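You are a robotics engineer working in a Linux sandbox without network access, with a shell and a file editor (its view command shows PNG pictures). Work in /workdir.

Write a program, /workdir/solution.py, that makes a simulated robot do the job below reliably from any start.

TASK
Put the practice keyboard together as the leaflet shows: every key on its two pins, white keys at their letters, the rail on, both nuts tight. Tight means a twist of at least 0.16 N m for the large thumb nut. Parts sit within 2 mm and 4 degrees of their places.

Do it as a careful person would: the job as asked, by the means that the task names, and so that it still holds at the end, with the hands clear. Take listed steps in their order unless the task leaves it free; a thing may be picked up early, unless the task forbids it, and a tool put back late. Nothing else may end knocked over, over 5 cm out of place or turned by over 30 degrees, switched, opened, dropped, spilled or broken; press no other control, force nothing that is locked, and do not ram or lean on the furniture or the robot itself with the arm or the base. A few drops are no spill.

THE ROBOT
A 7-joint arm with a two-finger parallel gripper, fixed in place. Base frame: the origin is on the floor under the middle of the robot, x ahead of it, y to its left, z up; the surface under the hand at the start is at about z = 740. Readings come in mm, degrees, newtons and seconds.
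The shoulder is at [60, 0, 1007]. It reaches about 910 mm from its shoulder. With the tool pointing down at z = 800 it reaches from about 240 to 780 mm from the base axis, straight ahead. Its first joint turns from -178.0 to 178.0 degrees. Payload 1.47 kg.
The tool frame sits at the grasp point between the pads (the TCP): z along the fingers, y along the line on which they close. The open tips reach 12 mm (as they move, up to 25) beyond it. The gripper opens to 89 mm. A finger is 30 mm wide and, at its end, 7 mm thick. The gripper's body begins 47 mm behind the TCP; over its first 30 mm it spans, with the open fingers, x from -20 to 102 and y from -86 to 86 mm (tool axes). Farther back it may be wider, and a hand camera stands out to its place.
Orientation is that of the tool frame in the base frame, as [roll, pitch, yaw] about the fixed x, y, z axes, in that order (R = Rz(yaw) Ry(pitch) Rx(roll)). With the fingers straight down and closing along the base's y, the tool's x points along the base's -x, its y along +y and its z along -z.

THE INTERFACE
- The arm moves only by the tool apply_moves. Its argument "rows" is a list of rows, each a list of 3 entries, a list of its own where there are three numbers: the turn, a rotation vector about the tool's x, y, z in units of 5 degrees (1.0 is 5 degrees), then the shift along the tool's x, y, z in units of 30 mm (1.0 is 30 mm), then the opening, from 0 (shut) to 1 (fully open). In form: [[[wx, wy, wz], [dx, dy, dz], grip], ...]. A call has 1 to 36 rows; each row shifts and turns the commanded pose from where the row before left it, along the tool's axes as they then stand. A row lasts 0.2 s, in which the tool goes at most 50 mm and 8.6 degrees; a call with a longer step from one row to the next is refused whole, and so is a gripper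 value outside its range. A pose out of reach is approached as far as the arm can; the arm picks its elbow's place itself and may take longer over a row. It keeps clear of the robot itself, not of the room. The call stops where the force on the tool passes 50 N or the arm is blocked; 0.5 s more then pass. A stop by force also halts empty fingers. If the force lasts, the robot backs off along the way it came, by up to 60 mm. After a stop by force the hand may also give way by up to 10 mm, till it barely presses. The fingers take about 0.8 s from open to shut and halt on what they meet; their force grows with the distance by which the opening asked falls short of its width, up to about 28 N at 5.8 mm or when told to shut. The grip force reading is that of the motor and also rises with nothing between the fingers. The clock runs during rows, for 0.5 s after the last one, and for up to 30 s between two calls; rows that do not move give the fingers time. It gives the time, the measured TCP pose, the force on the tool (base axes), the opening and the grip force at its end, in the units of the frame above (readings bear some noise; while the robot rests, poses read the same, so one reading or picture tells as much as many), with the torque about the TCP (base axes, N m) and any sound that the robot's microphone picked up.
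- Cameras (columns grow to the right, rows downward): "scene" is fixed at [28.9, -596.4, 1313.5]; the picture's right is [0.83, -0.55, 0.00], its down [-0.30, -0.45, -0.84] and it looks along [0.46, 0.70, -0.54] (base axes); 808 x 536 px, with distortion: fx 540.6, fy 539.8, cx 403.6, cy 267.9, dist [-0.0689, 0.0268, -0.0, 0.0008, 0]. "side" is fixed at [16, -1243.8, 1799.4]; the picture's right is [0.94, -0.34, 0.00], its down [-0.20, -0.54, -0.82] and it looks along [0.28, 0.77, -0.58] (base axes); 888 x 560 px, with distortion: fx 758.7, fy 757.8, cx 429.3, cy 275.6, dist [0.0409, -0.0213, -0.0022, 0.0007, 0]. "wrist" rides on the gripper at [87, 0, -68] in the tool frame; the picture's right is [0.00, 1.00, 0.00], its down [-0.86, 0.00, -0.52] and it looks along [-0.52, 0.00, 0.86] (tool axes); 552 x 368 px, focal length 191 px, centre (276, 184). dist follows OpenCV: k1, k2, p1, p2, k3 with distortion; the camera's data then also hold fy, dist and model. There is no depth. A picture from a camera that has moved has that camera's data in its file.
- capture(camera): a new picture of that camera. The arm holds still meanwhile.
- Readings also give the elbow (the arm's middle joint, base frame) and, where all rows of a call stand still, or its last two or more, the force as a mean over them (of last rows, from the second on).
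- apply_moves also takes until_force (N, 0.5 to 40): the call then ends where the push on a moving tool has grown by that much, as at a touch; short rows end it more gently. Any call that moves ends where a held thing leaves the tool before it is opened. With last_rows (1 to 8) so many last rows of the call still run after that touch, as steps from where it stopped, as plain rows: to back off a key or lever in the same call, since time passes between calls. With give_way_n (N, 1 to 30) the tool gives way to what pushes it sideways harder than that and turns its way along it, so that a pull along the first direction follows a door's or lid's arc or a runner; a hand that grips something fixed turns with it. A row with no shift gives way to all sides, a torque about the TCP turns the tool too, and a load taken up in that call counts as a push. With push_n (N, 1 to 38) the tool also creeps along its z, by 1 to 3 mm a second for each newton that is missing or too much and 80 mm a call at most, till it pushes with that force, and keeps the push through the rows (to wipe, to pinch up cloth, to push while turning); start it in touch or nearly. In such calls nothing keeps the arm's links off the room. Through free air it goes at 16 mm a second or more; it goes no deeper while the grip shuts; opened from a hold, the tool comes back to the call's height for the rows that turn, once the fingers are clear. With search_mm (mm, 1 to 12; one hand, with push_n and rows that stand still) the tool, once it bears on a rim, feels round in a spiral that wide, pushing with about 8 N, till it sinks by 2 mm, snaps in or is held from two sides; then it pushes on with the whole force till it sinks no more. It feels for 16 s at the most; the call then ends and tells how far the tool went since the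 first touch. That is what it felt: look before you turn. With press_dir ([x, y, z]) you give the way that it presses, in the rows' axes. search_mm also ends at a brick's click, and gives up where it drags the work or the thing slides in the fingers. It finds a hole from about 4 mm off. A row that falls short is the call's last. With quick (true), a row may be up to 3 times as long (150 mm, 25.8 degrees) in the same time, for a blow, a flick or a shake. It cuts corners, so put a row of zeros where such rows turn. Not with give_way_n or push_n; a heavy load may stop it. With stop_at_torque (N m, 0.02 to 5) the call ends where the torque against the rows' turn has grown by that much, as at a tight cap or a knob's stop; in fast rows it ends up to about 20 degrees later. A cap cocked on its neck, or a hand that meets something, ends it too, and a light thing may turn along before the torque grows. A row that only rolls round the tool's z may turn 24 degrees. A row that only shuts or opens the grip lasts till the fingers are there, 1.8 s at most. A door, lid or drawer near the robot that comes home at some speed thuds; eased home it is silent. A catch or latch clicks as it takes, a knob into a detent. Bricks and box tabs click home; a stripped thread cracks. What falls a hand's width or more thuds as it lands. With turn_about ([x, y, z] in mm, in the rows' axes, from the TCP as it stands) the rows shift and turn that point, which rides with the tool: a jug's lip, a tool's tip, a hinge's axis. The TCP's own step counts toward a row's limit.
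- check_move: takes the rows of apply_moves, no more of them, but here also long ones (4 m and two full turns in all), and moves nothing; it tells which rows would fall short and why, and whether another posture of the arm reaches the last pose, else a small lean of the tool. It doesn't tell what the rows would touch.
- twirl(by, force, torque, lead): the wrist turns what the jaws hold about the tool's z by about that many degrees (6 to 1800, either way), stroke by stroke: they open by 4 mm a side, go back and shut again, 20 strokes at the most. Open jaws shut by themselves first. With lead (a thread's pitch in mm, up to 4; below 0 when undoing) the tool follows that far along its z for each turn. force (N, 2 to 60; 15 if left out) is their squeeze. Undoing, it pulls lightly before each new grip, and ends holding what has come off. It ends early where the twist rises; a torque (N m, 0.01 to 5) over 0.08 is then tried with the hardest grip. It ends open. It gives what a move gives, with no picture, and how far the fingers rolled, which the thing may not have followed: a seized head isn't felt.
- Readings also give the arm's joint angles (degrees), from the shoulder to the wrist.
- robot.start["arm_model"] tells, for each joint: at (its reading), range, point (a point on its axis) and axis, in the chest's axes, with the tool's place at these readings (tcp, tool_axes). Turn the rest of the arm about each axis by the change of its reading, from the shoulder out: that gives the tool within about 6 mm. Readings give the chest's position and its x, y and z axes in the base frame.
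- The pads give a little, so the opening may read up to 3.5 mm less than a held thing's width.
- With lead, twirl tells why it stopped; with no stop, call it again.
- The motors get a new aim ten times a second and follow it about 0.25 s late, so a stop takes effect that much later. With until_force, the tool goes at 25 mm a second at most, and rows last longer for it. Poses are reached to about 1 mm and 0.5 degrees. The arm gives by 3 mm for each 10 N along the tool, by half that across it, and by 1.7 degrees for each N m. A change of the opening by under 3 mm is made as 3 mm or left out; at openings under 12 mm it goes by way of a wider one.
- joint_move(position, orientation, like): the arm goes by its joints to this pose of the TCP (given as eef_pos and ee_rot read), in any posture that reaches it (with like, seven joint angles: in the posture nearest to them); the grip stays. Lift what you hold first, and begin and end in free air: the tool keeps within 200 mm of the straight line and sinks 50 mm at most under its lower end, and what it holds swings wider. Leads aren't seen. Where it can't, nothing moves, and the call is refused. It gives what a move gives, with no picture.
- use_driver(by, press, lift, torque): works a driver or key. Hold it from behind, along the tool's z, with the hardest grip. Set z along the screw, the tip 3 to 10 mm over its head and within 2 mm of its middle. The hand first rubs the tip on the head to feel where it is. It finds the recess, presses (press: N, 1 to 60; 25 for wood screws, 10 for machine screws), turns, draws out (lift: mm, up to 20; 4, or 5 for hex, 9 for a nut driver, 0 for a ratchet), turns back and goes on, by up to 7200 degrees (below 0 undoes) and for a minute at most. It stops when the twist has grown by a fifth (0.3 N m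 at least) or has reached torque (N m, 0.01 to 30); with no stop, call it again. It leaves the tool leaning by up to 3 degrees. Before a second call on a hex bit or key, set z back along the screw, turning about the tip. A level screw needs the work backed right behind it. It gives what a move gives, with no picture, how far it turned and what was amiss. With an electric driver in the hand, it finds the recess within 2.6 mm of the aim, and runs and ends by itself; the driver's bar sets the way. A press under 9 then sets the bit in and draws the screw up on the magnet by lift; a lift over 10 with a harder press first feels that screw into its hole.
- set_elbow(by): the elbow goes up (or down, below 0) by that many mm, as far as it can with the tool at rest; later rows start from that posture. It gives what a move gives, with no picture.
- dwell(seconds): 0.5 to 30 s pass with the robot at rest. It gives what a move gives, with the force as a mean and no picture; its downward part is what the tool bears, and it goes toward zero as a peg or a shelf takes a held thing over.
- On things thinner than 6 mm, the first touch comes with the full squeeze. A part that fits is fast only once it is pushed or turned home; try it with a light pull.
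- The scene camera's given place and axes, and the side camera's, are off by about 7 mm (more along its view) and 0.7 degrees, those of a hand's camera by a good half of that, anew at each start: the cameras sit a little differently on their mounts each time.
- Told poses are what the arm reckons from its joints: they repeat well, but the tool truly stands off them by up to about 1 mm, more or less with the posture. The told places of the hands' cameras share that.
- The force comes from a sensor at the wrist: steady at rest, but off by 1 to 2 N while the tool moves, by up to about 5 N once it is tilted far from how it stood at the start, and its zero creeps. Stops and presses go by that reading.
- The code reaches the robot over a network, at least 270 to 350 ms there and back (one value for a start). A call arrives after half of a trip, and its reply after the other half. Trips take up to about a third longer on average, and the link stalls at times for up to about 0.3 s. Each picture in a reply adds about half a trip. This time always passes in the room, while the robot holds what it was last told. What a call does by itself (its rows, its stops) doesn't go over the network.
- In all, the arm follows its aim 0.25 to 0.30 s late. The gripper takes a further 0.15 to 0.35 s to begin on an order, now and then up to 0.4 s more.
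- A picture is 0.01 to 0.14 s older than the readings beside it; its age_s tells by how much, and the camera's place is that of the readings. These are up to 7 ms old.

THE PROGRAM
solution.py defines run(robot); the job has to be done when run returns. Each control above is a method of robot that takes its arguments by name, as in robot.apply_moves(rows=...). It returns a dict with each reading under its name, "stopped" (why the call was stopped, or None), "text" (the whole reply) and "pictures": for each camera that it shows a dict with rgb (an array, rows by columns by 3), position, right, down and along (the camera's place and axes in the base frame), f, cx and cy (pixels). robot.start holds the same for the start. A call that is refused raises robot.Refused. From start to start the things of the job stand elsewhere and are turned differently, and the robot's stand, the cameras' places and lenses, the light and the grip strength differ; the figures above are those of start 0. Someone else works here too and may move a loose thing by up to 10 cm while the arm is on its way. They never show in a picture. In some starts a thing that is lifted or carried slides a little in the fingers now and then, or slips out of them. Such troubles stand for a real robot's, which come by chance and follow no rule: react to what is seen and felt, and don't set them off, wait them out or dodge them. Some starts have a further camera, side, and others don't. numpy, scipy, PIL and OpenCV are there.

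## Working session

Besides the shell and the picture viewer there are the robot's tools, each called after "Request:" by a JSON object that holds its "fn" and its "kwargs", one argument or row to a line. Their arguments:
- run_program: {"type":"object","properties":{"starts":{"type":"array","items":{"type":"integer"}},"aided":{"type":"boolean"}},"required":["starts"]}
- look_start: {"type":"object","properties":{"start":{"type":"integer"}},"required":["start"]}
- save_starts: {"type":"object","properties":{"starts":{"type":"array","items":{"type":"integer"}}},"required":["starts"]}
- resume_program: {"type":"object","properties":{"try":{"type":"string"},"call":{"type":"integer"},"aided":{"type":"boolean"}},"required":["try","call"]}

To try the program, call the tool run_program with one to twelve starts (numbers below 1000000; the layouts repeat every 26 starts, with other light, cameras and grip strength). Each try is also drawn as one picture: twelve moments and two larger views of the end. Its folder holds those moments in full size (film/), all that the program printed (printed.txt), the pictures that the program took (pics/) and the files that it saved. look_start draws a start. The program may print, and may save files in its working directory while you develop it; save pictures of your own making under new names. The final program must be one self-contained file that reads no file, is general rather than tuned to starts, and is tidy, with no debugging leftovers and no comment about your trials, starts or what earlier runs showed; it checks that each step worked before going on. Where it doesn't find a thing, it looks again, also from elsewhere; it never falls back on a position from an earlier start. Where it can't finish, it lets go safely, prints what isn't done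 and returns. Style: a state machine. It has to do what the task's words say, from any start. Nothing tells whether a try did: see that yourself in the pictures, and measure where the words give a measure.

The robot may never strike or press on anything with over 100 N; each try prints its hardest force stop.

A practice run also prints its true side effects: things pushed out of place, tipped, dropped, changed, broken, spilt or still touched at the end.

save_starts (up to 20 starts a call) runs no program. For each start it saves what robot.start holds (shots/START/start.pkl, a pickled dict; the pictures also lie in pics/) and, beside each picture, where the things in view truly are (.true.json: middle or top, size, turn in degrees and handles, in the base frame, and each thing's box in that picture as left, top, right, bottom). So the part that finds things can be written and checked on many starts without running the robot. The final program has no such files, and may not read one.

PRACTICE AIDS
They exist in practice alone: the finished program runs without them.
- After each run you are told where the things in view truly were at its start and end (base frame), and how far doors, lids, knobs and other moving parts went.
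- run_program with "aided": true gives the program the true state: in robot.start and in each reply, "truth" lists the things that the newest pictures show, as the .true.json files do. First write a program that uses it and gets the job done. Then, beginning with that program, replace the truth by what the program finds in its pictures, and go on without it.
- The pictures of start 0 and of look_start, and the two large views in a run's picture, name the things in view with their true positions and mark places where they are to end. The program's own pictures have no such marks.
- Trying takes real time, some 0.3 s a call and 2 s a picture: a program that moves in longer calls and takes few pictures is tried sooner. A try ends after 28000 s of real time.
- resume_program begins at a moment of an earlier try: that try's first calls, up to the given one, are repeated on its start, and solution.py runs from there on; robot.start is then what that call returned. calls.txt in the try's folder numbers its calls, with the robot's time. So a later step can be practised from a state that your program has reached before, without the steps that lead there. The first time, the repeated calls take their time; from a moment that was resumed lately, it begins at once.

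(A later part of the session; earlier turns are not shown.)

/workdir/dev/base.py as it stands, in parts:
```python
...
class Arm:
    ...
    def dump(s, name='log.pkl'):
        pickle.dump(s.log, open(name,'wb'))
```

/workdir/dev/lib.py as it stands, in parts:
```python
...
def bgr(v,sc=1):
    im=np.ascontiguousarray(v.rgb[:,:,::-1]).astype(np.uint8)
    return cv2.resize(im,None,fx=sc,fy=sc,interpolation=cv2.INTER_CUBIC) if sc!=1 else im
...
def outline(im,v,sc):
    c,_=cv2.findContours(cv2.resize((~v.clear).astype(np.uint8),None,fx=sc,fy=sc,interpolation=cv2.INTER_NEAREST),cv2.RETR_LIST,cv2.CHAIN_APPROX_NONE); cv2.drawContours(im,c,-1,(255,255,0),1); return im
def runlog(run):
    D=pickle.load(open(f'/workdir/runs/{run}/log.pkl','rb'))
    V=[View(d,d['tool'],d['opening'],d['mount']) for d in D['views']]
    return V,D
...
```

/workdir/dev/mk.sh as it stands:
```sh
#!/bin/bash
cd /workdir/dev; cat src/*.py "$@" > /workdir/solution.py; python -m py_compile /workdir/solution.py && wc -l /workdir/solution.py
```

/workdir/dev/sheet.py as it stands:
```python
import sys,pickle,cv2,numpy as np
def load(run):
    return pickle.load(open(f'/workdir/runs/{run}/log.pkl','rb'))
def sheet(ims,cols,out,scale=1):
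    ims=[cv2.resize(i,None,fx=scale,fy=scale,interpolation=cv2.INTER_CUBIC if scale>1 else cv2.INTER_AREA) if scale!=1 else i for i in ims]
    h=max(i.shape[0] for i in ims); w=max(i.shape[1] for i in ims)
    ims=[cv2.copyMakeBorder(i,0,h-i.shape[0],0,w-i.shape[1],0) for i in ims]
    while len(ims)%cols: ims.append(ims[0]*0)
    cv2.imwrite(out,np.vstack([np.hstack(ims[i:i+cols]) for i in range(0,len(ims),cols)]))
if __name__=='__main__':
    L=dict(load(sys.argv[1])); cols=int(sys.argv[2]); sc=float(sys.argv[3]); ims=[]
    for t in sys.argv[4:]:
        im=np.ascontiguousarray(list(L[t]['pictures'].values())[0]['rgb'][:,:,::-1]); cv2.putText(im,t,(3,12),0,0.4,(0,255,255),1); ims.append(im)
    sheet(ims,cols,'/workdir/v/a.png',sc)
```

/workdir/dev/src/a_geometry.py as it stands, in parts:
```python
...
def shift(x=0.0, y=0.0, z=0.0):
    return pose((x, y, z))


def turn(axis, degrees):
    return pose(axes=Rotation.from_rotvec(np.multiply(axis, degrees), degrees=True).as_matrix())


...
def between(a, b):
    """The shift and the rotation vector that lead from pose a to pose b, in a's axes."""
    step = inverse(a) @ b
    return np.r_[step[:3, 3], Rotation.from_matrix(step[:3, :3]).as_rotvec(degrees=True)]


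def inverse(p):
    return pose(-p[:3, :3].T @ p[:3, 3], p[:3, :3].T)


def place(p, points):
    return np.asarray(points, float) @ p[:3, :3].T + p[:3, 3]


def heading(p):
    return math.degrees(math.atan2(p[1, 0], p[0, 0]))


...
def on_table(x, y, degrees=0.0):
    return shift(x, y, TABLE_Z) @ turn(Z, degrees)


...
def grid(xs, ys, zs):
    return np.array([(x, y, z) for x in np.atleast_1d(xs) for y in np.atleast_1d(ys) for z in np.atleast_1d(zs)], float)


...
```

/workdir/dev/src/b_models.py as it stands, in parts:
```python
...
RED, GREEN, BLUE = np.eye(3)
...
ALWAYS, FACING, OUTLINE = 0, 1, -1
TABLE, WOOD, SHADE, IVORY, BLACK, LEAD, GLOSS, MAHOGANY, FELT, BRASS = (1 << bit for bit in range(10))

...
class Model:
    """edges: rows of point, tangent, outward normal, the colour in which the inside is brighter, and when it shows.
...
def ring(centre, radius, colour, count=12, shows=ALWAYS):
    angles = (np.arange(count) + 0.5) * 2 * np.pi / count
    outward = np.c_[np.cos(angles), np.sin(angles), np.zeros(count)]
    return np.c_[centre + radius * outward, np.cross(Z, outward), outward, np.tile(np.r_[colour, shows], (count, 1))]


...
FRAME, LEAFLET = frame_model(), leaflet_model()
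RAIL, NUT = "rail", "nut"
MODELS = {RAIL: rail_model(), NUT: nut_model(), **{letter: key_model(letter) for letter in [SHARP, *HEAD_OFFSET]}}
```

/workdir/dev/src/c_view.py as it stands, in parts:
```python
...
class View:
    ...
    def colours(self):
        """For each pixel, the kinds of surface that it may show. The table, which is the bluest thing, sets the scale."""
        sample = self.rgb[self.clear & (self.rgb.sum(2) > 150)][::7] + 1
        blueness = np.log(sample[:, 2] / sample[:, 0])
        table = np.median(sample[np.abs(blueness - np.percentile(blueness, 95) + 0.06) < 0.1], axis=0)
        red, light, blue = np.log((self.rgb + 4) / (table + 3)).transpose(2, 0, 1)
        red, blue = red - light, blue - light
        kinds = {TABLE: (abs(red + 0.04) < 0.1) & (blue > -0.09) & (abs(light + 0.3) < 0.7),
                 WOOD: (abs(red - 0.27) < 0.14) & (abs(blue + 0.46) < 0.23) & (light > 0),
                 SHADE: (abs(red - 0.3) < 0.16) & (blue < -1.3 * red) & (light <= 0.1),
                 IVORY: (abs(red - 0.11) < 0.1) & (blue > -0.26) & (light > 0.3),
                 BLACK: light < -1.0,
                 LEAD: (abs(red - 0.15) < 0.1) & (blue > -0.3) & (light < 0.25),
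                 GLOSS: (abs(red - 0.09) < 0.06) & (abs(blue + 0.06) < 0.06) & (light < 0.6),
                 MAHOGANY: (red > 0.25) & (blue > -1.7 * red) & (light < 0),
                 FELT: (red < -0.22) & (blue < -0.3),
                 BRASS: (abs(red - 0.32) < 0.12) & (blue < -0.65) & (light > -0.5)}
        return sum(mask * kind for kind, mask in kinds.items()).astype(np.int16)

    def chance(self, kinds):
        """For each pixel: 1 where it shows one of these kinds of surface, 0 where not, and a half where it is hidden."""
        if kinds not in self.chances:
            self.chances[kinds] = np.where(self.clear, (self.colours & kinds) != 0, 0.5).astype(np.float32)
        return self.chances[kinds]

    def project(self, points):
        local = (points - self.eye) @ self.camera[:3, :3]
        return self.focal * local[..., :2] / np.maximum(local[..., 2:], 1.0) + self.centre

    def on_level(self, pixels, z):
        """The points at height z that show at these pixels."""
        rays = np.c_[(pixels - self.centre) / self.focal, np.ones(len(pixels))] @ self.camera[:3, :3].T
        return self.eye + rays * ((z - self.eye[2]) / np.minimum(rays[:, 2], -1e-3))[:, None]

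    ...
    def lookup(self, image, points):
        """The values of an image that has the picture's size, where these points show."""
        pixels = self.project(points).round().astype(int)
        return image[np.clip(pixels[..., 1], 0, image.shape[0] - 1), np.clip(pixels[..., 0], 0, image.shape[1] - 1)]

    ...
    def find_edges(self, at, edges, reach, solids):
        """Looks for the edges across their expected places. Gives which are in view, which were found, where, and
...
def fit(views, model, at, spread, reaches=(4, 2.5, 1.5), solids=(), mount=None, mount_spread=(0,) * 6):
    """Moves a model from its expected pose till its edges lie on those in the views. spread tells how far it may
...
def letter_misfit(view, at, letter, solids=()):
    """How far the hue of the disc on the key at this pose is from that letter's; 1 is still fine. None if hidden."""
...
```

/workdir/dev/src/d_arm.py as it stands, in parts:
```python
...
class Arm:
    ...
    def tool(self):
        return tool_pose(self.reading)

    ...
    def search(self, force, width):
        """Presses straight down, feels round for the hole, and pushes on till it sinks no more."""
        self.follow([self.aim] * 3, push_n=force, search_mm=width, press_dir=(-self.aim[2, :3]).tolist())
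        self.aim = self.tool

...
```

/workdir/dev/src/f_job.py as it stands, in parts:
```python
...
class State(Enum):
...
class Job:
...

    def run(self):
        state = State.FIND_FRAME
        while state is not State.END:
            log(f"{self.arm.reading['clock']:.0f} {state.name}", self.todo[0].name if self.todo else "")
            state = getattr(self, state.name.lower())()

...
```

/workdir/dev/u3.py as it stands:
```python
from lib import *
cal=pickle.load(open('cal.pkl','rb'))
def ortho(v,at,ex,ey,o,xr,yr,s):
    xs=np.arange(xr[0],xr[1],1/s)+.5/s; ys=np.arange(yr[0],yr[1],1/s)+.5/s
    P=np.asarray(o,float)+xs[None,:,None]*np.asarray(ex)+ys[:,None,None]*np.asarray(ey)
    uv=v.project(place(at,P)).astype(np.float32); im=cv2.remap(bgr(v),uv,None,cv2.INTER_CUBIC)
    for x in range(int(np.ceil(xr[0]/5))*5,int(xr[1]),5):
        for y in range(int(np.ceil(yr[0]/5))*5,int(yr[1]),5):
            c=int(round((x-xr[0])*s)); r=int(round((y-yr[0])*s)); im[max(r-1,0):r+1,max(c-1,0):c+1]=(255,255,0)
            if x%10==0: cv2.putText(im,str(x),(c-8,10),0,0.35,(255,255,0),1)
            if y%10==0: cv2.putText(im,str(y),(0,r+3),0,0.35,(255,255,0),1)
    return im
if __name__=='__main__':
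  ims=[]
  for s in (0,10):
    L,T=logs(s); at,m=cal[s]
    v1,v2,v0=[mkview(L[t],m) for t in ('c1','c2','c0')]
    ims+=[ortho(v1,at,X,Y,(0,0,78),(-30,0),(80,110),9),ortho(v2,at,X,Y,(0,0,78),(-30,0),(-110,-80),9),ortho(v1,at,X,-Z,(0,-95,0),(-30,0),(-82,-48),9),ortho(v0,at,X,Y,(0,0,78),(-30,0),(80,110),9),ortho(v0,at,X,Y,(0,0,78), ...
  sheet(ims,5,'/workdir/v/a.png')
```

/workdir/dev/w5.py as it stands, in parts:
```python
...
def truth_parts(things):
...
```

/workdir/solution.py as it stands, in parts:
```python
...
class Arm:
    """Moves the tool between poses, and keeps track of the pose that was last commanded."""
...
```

View /workdir/v/a.png

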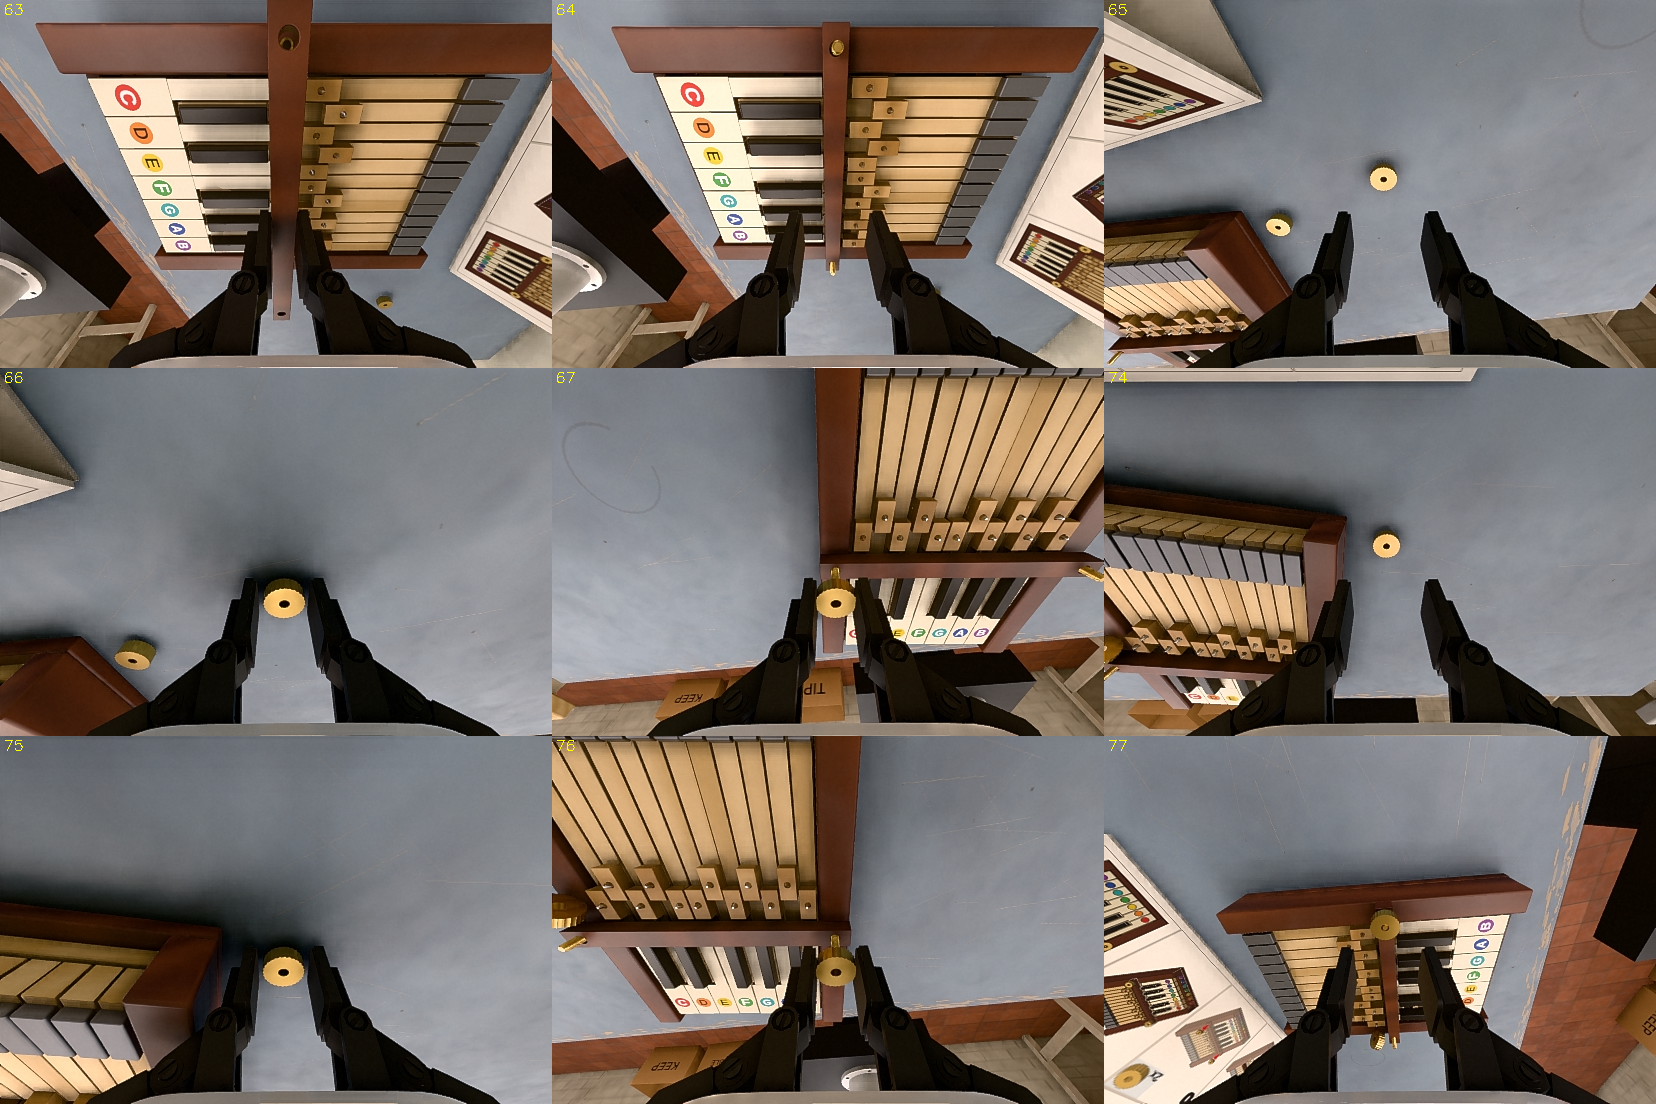

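```bash
cd /workdir/dev && cat > dbg.py <<'E'


# ---- development hooks
import pickle as _pk, base64 as _b64
np.set_printoptions(precision=2, suppress=True, linewidth=170)
_LOG, _SNAP, _RESUME = [], [], None
_look = Arm.look
_TXT = open('log.txt', 'w')
def log(*a): print(*a, file=_TXT, flush=True)
def _dbg_look(self):
    v = _look(self)
    _LOG.append(dict(rgb=v.rgb.astype(np.uint8), f=v.focal, cx=v.centre[0] + .5, cy=v.centre[1] + .5, tool=v.tool, opening=v.opening, mount=self.mount, clock=self.reading['clock'], truth=self.robot.truth))
    log(f'   [pic {len(_LOG) - 1}]')
    return v
Arm.look = _dbg_look
class _Proxy:
    def __init__(self, robot): self._r, self.n, self.start, self.Refused, self.truth = robot, 0, robot.start, robot.Refused, None
    def __getattr__(self, name):
        f = getattr(self._r, name)
        def g(**k):
            self.n += 1; r = f(**k)
            self.truth = r.pop('truth', None)
            if r.get('stopped'): log(f'    <{name}: {r["stopped"][:110]}>')
            snd = [l for l in r['text'].split('\n') if 'sound' in l or 'heard' in l]
            if snd: log('    <sound>', snd)
            return r
        return g
def _enc(o, seen):
    if id(o) in seen: return ('ref', seen[id(o)])
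    if isinstance(o, State): return ('state', o.name)
    if isinstance(o, _Proxy): return ('robot',)
    if type(o).__name__ in ('Job', 'Arm', 'Bench', 'Kinematics', 'Step', 'Grasp', 'Part'):
        seen[id(o)] = k = len(seen)
        return ('obj', k, type(o).__name__, {a: _enc(b, seen) for a, b in vars(o).items() if a != 'reading'})
    if isinstance(o, list): return ('list', [_enc(x, seen) for x in o])
    return ('raw', o.copy() if hasattr(o, 'copy') else o)
def _dec(e, seen, robot):
    if e[0] == 'ref': return seen[e[1]]
    if e[0] == 'state': return State[e[1]]
    if e[0] == 'robot': return robot
    if e[0] == 'list': return [_dec(x, seen, robot) for x in e[1]]
    if e[0] == 'raw': return e[1]
    o = seen[e[1]] = object.__new__(globals()[e[2]]); vars(o).update({a: _dec(b, seen, robot) for a, b in e[3].items()}); return o
def _hook(name):
    f = getattr(Job, name)
    def g(self):
        _SNAP.append((name.upper(), self.robot.n, self.arm.reading['clock'], _pk.dumps(_enc(self, {}))))
        log(f"#{self.robot.n} {self.arm.reading['clock']:.0f}s {name.upper()}", self.todo[0].name if self.todo else '')
        return f(self)
    setattr(Job, name, g)
for _s in State:
    if hasattr(Job, _s.name.lower()): _hook(_s.name.lower())
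def run(robot):
    robot = _Proxy(robot); job = Job(robot)
    try:
        if _RESUME:
            state, n, blob = _RESUME; fresh = job
            job = _dec(_pk.loads(_b64.b64decode(blob)), {}, robot); job.arm.reading = robot.start; robot.n = n
            for a, b in ((job, fresh), (job.arm, fresh.arm), (job.bench, fresh.bench)):
                for k, v in vars(b).items(): vars(a).setdefault(k, v)
            if 'experiment' in globals(): experiment(job)
            else: job.run(State[state])
        else:
            job.run()
    finally:
        _pk.dump(dict(views=_LOG, frame=job.bench.frame, leaflet=job.bench.leaflet, snaps=_SNAP), open('log.pkl', 'wb'))
E
cat > res.py <<'E'
# usage: res.py RUN CALL [extra.py]  -> builds solution.py that resumes at the snapshot taken at that call count
import sys,pickle,base64,subprocess
S=pickle.load(open(f'/workdir/runs/{sys.argv[1]}/log.pkl','rb'))['snaps']
s=[x for x in S if x[1]==int(sys.argv[2])][0]
open('/tmp/res_tail.py','w').write(f"\n_RESUME = ({s[0]!r}, {s[1]}, {base64.b64encode(s[3])!r})\n")
subprocess.run(['/workdir/dev/mk.sh','dbg.py','/tmp/res_tail.py',*sys.argv[3:]]); print(s[:3])
E
python - <<'E'
p='/workdir/dev/src/f_job.py'; s=open(p).read()
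s=s.replace('''    def run(self):
        state = State.FIND_FRAME
        while state is not State.END:
            log(f"{self.arm.reading['clock']:.0f} {state.name}", self.todo[0].name if self.todo else "")
''','''    def run(self, state=State.FIND_FRAME):
        while state is not State.END:
''')
open(p,'w').write(s)
E
cd ../runs; awk '/PUT_ON|CHECK|CHOOSE|SURVEY|SET_DOWN|brought|hand|insert|search|rest|grip /' 011_start13/log.txt | sed -n 1,62p | cut -c1-200
```

```text
27 SURVEY black
66 CHOOSE black
  grip 12.0 27.9 [-0.2  0.   0. ]
  brought True None 12.0 [ 0.2  0.1 -0.3] [-5.3, 8.3, 21.3, 127.9, -4.2, 44.5, 25.2]
86 PUT_ON black
  hand [ 0.59 -0.22  1.43  0.04 -0.59 -0.27] 0.95 69
  insert True [ 0.06 -0.31 -0.19 -0.08  0.04 -0.12] [ 0.3  0.3 -0.4] [-0.01, 0.05, -0.02] 12.0
92 CHECK black
  rest [-0.57 -0.14  0.81 -0.05 -0.05 -0.08] 0.89 85
  rest [-0.48 -0.19  1.36 -0.07 -0.71 -0.1 ] 1.0 96
96 CHOOSE black
  grip 12.0 27.9 [0. 0. 0.]
  brought True None 12.0 [ 0.1  0.2 -0.6] [-4.8, 6.3, 17.3, 130.2, -2.8, 43.8, 20.6]
114 PUT_ON black
  hand [ 0.77 -0.31  0.76  0.12 -1.04 -0.18] 0.74 53
  insert False [ 0.16 -0.46 28.71  0.04  0.05 -0.02] [-0.1  0.   0.8] [0.0, 0.05, 0.01] 12.0
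  search [-0.49  3.42 28.42 -0.16  0.05 -1.12] [-2.8  0.5  5.8] [-0.06, 0.15, 0.0] 12.0 None
  hand [ 0.59 -0.16  0.81  0.05 -1.19  0.06] 0.75 54
  insert False [ 0.08  0.11 28.96 -0.09  0.16  0.17] [0.1 0.5 0.9] [-0.06, 0.05, 0.0] 12.0
  search [-2.16  0.27 28.83  0.01 -0.24 -1.04] [ 0.1 -2.2  6.1] [-0.11, 0.08, 0.01] 12.0 None
  hand [ 0.43  0.04  0.29 -0.02 -0.59 -0.23] 0.74 53
  insert False [ 0.66 -0.03 29.29 -0.3  -0.13  0.03] [0.1 0.3 0.1] [-0.04, 0.05, 0.0] 12.0
  search [-2.55 -0.67 29.27 -0.2  -0.33 -0.98] [-0.3 -1.1  5.8] [-0.05, 0.02, 0.0] 12.0 None
185 CHECK black
  rest [ 0.17 -0.13 -0.1   0.01  0.05  0.07] 0.21 20
  rest [1.56 0.94 3.38 0.53 2.1  3.33] 0.36 35
189 CHOOSE black
  grip 12.5 27.6 [0.  0.2 0.3]
  brought True None 12.0 [ 0.4  0.3 -0.5] [-3.3, 4.0, 10.6, 132.6, -1.4, 43.4, 14.8]
204 PUT_ON black
  hand [ 0.4  -0.17  1.47  0.2  -0.15 -0.03] 0.79 58
  insert True [-0.28 -0.17 -0.09  0.05 -0.16 -0.2 ] [ 0.3  0.2 -0.5] [-0.02, 0.07, 0.01] 12.0
211 CHECK black
  rest [-0.56 -0.14  0.52  0.07 -0.15 -0.12] 0.99 95
  rest [-0.3  -0.11  1.11  0.29 -0.54 -0.15] 0.99 95
215 CHOOSE black
  grip 12.0 27.9 [0.1 0.6 1. ]
  brought True None 12.0 [ 0.3  0.2 -0.5] [-7.5, 3.0, 11.3, 134.1, -0.9, 42.7, 11.0]
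234 PUT_ON black
  hand [ 0.46 -0.29  1.59  0.06 -0.29 -0.24] 0.95 69
  insert True [-0.01 -0.21  0.01 -0.18  0.22  0.08] [ 0.1  0.1 -0.5] [-0.02, 0.06, 0.01] 12.0
241 CHECK black
  rest [-0.42  0.18  0.55 -0.12 -0.09  0.15] 1.0 96
  rest [-0.33  0.11  0.76 -0.21 -0.34  0.16] 1.0 96
244 CHOOSE black
  grip 12.0 28.1 [0.5 0.2 0.1]
  brought True None 12.0 [ 0.1  0.4 -0.5] [20.0, 2.6, -19.8, 134.6, 1.1, 42.9, 5.9]
266 PUT_ON black
  hand [-0.06 -0.15  0.66  0.13  1.55 -0.26] 0.96 72
  insert True [-0.54  0.11 -0.35 -0.12  0.01  0.04] [ 0.1  0.2 -0.3] [0.04, 0.02, -0.02] 12.0
273 CHECK black
  rest [-0.54 -0.09  0.53  0.06 -0.13  0.08] 0.99 95
  rest [-0.31 -0.1   1.01  0.14 -0.63  0.05] 1.0 96
276 CHOOSE C
  grip 12.5 27.6 [0.2 0.3 0.1]
  brought True None 12.0 [ 0.1  0.4 -0.3] [24.7, 5.2, -6.4, 131.0, 1.0, 43.8, 23.9]
295 PUT_ON C
  hand [ 0.17 -0.27  1.16  0.02  0.21 -0.26] 1.0 109
  insert False [ 0.08  0.39 11.51  0.01 -0.16 -0.22] [-0.5  0.3  1. ] [-0.04, 0.08, 0.01] 12.0
  search [ 0.16  0.27  6.14  1.2  -0.66 -0.41] [0.6 1.3 1. ] [-0.04, 0.13, 0.04] 12.0 stopped in row 3: it sank and bears again, or is held from two sides; the commanded pose is now the measured one
  hand [ 0.02  0.02 -0.   -0.05  0.03  0.05] 1.0 109
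  insert False [-0.06  0.15  6.21 -0.02 -0.11  0.18] [0.1 0.1 0.4] [-0.01, 0.07, -0.01] 12.0
```

```bash
cd /workdir/runs; sed -n '/CHOOSE G/,$p' 011_start16/log.txt | head -24 | cut -c1-200; grep -n "TIGHTEN\|PUT_ON nut" 011_start0/log.txt; grep -E " 52[0-9]\.| 519\." 011_start0/calls.txt
```

```text
378 CHOOSE G
378 SURVEY G
   [pic 49]
   [pic 50]
   [pic 51]
   [pic 52]
   [pic 53]
  leaflet [277.  27.   6.]
   rail[189, 321, 102]3.3 A[8, -189, 1]3.3 nut[219, -266, 0]3.1 nut[210, -178, 0]3.1 B[-3, 251, 0]3.1 nut[66, 130, 0]2.4
421 CHOOSE G
421 SURVEY G
   [pic 54]
   [pic 55]
   [pic 56]
   [pic 57]
   [pic 58]
  leaflet [277.  27.   6.]
   A[8, -189, 1]3.2 rail[190, 320, 102]3.2 nut[219, -266, 0]3.1 B[-5, 251, 0]3.1 nut[210, -178, 0]3.0
458 CHOOSE G
458 SURVEY G
   [pic 59]
   [pic 60]
   [pic 61]
   [pic 62]
345:520 PUT_ON nut
351:523 TIGHTEN nut
392:603 PUT_ON nut
398:606 TIGHTEN nut
273 519.8 s apply_moves
274 520.1 s capture
275 521.4 s joint_move
276 523.0 s apply_moves
```

```bash
cd /workdir/dev; grep -n "pic\|PUT_ON" ../runs/011_start13/log.txt | sed -n 10,24p | tr '\n' ' '; sed -n '/96 CHOOSE black/,/114 PUT_ON/p' ../runs/011_start13/log.txt | cut -c1-160; grep -A1 leaflet ../runs/011_start16/log.txt | head -2;  grep -A1 leaflet ../runs/011_start13/log.txt | head -2; python - <<'E'
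from lib import *
V,D=runlog('011_start13'); W,E=runlog('011_start16')
ims=[bgr(V[i]) for i in (15,17,18,23)]+[bgr(W[i]) for i in (49,50)]
sheet(ims,3,'/workdir/v/a.png')
E
```

```text
14:   [pic 9] 15:   [pic 10] 21:   [pic 11] 25:   [pic 12] 30:86 PUT_ON black 31:   [pic 13] 38:   [pic 14] 44:   [pic 15] 48:   [pic 16] 53:114 PUT_ON black 54:   [pic 17] 60:   [pic 18] 61:   [pic 19] 67:   [pic 20] 68:   [pic 21] 96 CHOOSE black
  grasp True [  3.    0.  -42.4   0.    0.    0. ] [   8.81 -189.73    6.23]
96 APPROACH black
   [pic 15]
  track [-0.95 -0.33 -0.06] 0.77 74 0.3
102 PICK black
  down True [ 0.02  0.27 -0.2   0.1   0.1  -0.06] 19.2
   [pic 16]
  track [-0.35 -0.17 -0.24] 0.72 68 0.25
  grip 12.0 27.9 [0. 0. 0.]
110 CARRY black
  brought True None 12.0 [ 0.1  0.2 -0.6] [-4.8, 6.3, 17.3, 130.2, -2.8, 43.8, 20.6]
114 PUT_ON black
  leaflet [277.  27.   6.]
   black[29, 203, 4]3.3 C[-8, -232, 1]3.3 F[42, -336, 0]3.3 rail[189, 321, 102]3.3 D[88, 549, 4]3.3 E[-2, 333, 6]3.3 black[-7, -438, -9]3.3 A[8, -189, 1]3.2 black[69, 474, -5]3.2 B[-3, 251, 0]3.2 black[-3, -285, -6]3.1 nut[210, -178, 0]3.1 nut[219, -266, 0]3.1 black[40, -138, 0]2.8
  leaflet [210.  18.  11.]
   G[-75, 171, 6]3.3 B[-94, 260, 7]3.3 C[7, -244, 9]3.3 black[-9, -154, 8]3.3 black[-4, -440, 11]3.3 black[46, -294, 12]3.3 black[-112, 340, 5]3.3 rail[130, 275, 93]3.3 D[-116, 448, 12]3.3 F[83, -359, 5]3.3 E[-76, 300, 6]3.3 nut[172, -221, 6]3.1 black[-26, 219, 4]3.1 nut[174, -137, 6]3.1 black[9, -190, 6]2.8
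```

View /workdir/v/a.png

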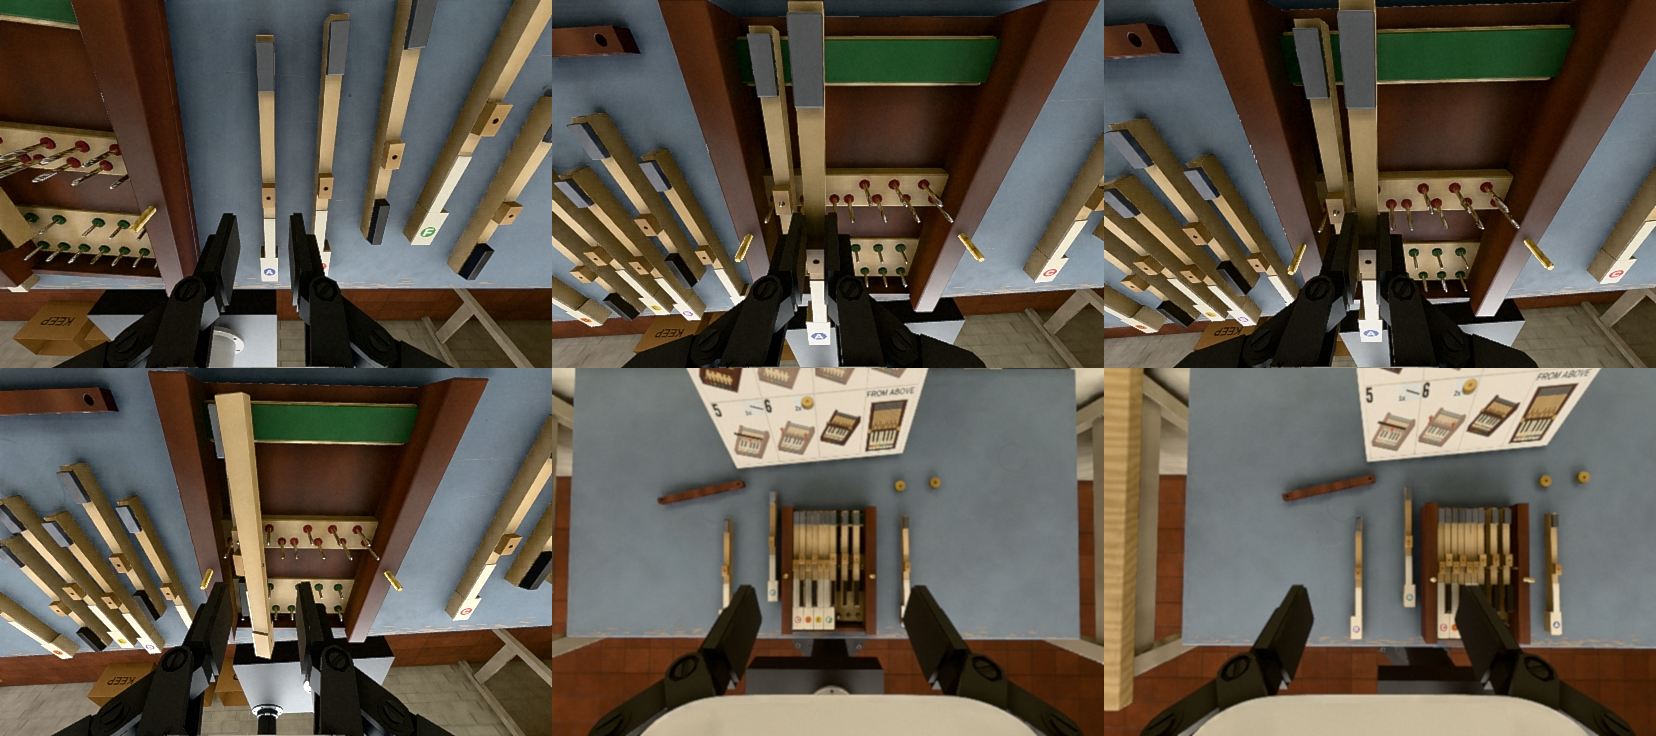

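```bash
cd /workdir/dev; cat > w7.py <<'E'
from lib import *
def probe(run,idx,name,uvh):
    V,D=runlog(run); fr=D['frame']; at=fr@shift(uvh[0],uvh[1])@turn(Z,uvh[2]); M=MODELS[name]; ims=[]
    for i in idx:
        v=V[i]; f=fit([v],M,at,(4,3,0,0,0,3),solids=[(fr,FRAME)])
        sh=[v.lookup(v.chance(k),place(f.at,p)).mean() for p,k in M.patches]
        c=[round(float(np.abs(between(f.at,p)[:2]).max())) for p in search(v,MODELS['D'])]
        print(run,i,between(at,f.at)[[0,1,5]],f'm{f.match:.2f}/{f.count}',np.array(sh),letter_misfit(v,f.at,name,[(fr,FRAME)]),c)
        u=v.project(place(f.at,(0,0,18))).astype(int); x0=np.clip(u[0]-50,0,452); y0=np.clip(u[1]-110,0,148)
        ims.append(np.ascontiguousarray(outline(bgr(v,2),v,2)[2*y0:2*y0+440,2*x0:2*x0+200]))
    return ims
ims=probe('011_start13',[6,7,9,10],'A',(-9,-191,6))+probe('011_start16',[6,7,8,49,50],'G',(67,133,0))
sheet(ims,9,'/workdir/v/a.png')
E
python w7.py
```

```text
011_start13 6 [ 0.04 -1.62  0.18] m1.00/113 [1.  1.  1.  0.5] None [368, 177, 54, 649, 308, 310, 12, 497]
011_start13 7 [-0.79 -1.42  0.32] m0.98/151 [1. 1. 1. 1.] 0.033660888671875 [458, 368, 497, 1, 54, 309]
011_start13 9 [-0.72 -0.66  0.13] m1.00/154 [1. 1. 1. 1.] 0.017757415771484375 [457, 1, 177, 55, 370]
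011_start13 10 [ 1.06 -0.71  0.12] m1.00/108 [1.  1.  0.9 0.5] None [178, 564, 556, 577, 547, 536, 266, 55, 1]
011_start16 6 [-0.29  5.83  0.14] m1.00/154 [0.18 1.   1.   1.  ] 0.5995830297470093 [477, 195, 113, 371]
011_start16 7 [-0.71  5.49  0.09] m0.86/133 [0.55 1.   1.   1.  ] 0.601162314414978 [371, 113, 328, 410, 195, 3]
011_start16 8 [-1.82  5.53  0.47] m0.97/149 [0.45 1.   1.   1.  ] 0.4100501239299774 [410, 195, 2]
011_start16 49 [0.13 5.78 0.17] m0.95/146 [0.  1.  0.8 1. ] 0.5356826782226562 [277, 280, 284, 393, 397, 296, 322, 341, 406, 328, 385, 403, 414, 395]
011_start16 50 [-1.37  6.14  0.33] m0.92/141 [0.  1.  0.8 1. ] 0.5623841881752014 [328, 285, 112, 334, 285]
```

View /workdir/v/a.png

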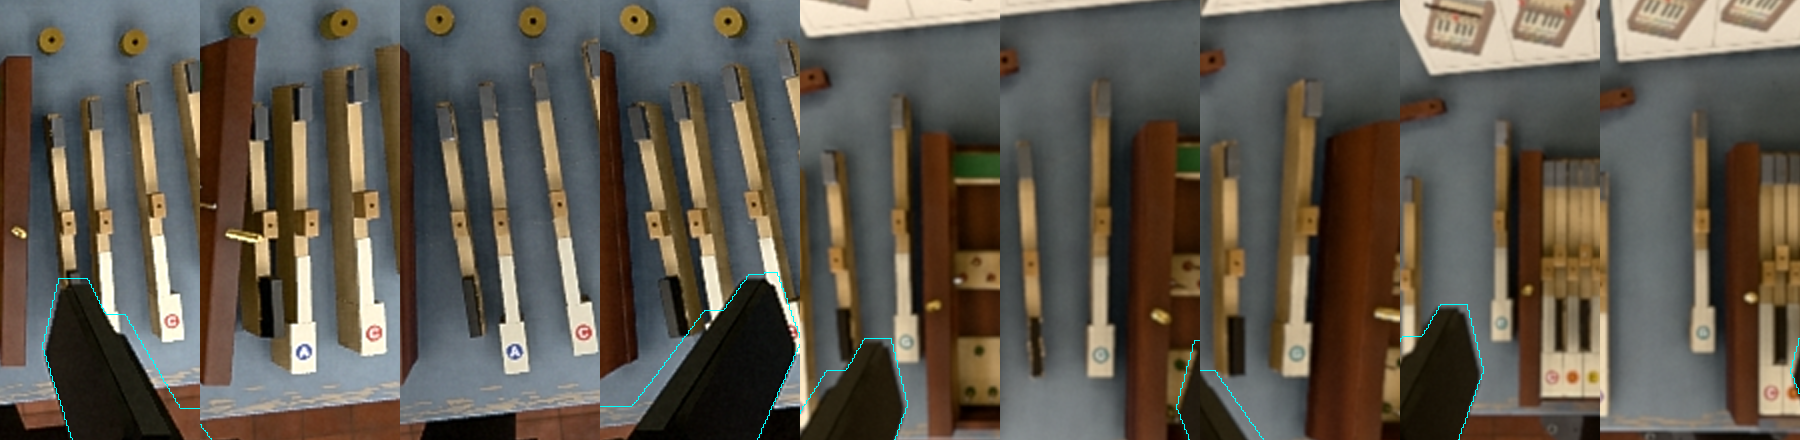

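```bash
cd /workdir/dev; python - <<'E'
p='src/b_models.py'; s=open(p).read()
s=s.replace(" | GLOSS","").replace("LEAD, GLOSS, MAHOGANY, FELT, BRASS = (1 << bit for bit in range(10))","LEAD, MAHOGANY, FELT, BRASS = (1 << bit for bit in range(9))")
open(p,'w').write(s)
p='src/c_view.py'; s=open(p).read()
s=s.replace("""                 GLOSS: (abs(red - 0.09) < 0.06) & (abs(blue + 0.06) < 0.06) & (light < 0.6),\n""","")
open(p,'w').write(s)
E
cat > w8.py <<'E'
from lib import *
from w5 import truth_parts
import json
def start_truth(s):
    best=max((json.load(open(f))['things'] for f in glob.glob(f'/workdir/shots/{s%26}/pics/*.true.json')),key=len); return truth_parts(best)
def rlb(v):
    sample = v.rgb[v.clear & (v.rgb.sum(2) > 150)][::7] + 1
    blueness = np.log(sample[:, 2] / sample[:, 0])
    table = np.median(sample[np.abs(blueness - np.percentile(blueness, 95) + 0.06) < 0.1], axis=0)
    a=np.log((v.rgb + 4) / (table + 3)); return np.dstack([a[...,0]-a[...,1],a[...,1],a[...,2]-a[...,1]])
if __name__=='__main__':
  for run,idx in (('011_start16',(6,7,8)),('011_start13',(6,7,9)),('011_start10',(6,7,9)),('011_start0',(6,7,9))):
    V,D=runlog(run); fr,P=start_truth(int(run.split('start')[1])); top=[];side=[]
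    for i in idx:
        v=V[i]; C=rlb(v)
        for p in P:
            if p.name in (RAIL,NUT): continue
            f=fit([v],p.model,p.at,(4,3,0,0,0,3),(8,4,2.5,1.5),solids=[(fr,FRAME)])
            if f.match<.85 or f.count<60: continue
            top.append(np.median(v.lookup(C,place(f.at,grid(range(25,70,5),0,18))),0))
            y=place(inverse(f.at),v.eye)[1]
            if abs(y)>120: side.append(np.median(v.lookup(C,place(f.at,grid(range(25,70,5),6.2*np.sign(y),9))),0))
    print(run,'top',np.percentile(top,[0,10,50,100],axis=0).T.round(2).tolist(),'side',np.percentile(side,[0,50,90,100],axis=0).T.round(2).tolist())
  for run in ('011_start0','011_start10'):
    V,D=runlog(run)
    for i in ((65,66,74,75) if run[-2:]=='t0' else range(len(V)-20,len(V)-3)):
        v=V[i]
        if v.tool[2,3]<860 and v.opening>28:
            c=v.tool[:3,3].copy(); c[2]=752; print(run,i,round(v.tool[2,3]-740),np.median(v.lookup(rlb(v),ring(c,7,RED)[:,:3]),0))
E
python w8.py; cat ../runs/011_start{0,10,16}/log.txt | grep -A2 APPROACH | grep track | awk '{print $(NF-2)}' | sort | uniq -c
```

```text
011_start16 top [[0.24, 0.25, 0.26, 0.33], [-0.02, 0.12, 0.41, 0.48], [-0.63, -0.57, -0.4, -0.36]] side [[0.26, 0.34, 0.4, 0.45], [-1.36, -0.55, -0.15, -0.07], [-1.41, -0.81, -0.48, -0.44]]
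011_start13 top [[0.24, 0.25, 0.26, 0.3], [0.22, 0.26, 0.34, 0.45], [-0.48, -0.46, -0.38, -0.34]] side [[0.28, 0.33, 0.43, 0.48], [-1.68, -0.59, -0.3, -0.28], [-1.68, -0.64, -0.51, -0.32]]
011_start10 top [[0.23, 0.24, 0.25, 0.3], [0.25, 0.29, 0.38, 0.48], [-0.47, -0.45, -0.37, -0.33]] side [[0.3, 0.34, 0.39, 0.63], [-2.07, -0.49, -0.36, -0.29], [-1.42, -0.78, -0.64, -0.62]]
011_start0 top [[0.13, 0.19, 0.24, 0.29], [0.25, 0.31, 0.39, 0.48], [-0.47, -0.44, -0.36, -0.32]] side [[0.28, 0.33, 0.39, 0.42], [-1.31, -0.56, -0.31, -0.24], [-1.22, -0.76, -0.57, -0.23]]
011_start0 65 101 [ 0.18  0.45 -0.43]
011_start0 66 29 [ 0.27  0.4  -0.61]
011_start0 74 101 [ 0.26  0.44 -0.53]
011_start0 75 29 [ 0.27  0.36 -0.64]
011_start10 65 100 [ 0.24  0.53 -0.44]
011_start10 66 28 [ 0.15  0.71 -0.28]
011_start10 68 101 [ 0.18  0.52 -0.46]
011_start10 69 28 [ 0.14  0.71 -0.29]
011_start10 71 101 [ 0.24  0.52 -0.45]
011_start10 72 28 [ 0.13  0.71 -0.28]
011_start10 74 101 [ 0.24  0.52 -0.45]
011_start10 75 29 [ 0.2   0.72 -0.28]
011_start10 78 104 [ 0.3  -0.28 -1.21]
011_start10 79 32 [ 0.32 -0.6  -1.5 ]
011_start10 80 101 [ 0.19  0.55 -0.42]
      1 0.79
      6 0.82
      1 0.86
      3 0.91
      1 0.92
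      2 0.93
      4 0.94
      2 0.95
      1 0.96
      3 0.97
      4 0.99
     18 1.0
```

```bash
cd /workdir/dev; cat > w9.py <<'E'
from lib import *
from u3 import ortho
ims=[]
for run,pairs in (('011_start0',((65,66),(74,75))),('011_start10',((65,66),(74,75)))):
    V,D=runlog(run)
    for a,b in pairs:
        at=on_table(*V[b].tool[:2,3],heading(V[b].tool))
        top=Model(np.vstack([ring((0,0,12),12.5,RED-BLUE,28),ring((0,0,12),2.9,-RED)]),[],[])
        f=fit([V[a],V[b]],top,at,(3,3,3,0,0,0),(6,4,2.5,1.5)); o=[]
        for v in (V[a],V[b]):
            seen,ok,tg,n=v.find_edges(f.at,top.edges,2,[]); P=place(inverse(f.at),v.on_level(tg,f.at[2,3]+12)); r=np.hypot(P[:,0],P[:,1])
            o.append(f'R{np.median(r[:28][ok[:28]]):.2f} r{np.median(r[28:][ok[28:]]):.2f} hole{P[28:][ok[28:]].mean(0)[:2]}')
        print(run,between(at,f.at)[:3],f.match,o)
        ims.append(ortho(V[b],f.at,-Y,-X,(0,0,12),(-22,22),(-30,20),9))
sheet(ims,4,'/workdir/v/a.png')
E
python w9.py
```

```text
011_start0 [ 1.84 -0.08  2.21] 0.9125 ['R12.72 r2.67 hole[0.03 0.18]', 'R12.23 r3.03 hole[-0.11 -0.1 ]']
011_start0 [0.64 0.18 1.35] 1.0 ['R12.63 r2.87 hole[-0.04  0.06]', 'R12.36 r3.05 hole[-0.06 -0.03]']
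011_start10 [ 1.32 -0.38  1.8 ] 0.85 ['R12.49 r2.85 hole[0.02 0.08]', 'R12.32 r2.90 hole[0.37 0.17]']
011_start10 [ 1.29 -0.05  1.82] 0.875 ['R12.54 r2.96 hole[0.02 0.09]', 'R12.50 r2.96 hole[0.19 0.09]']
```

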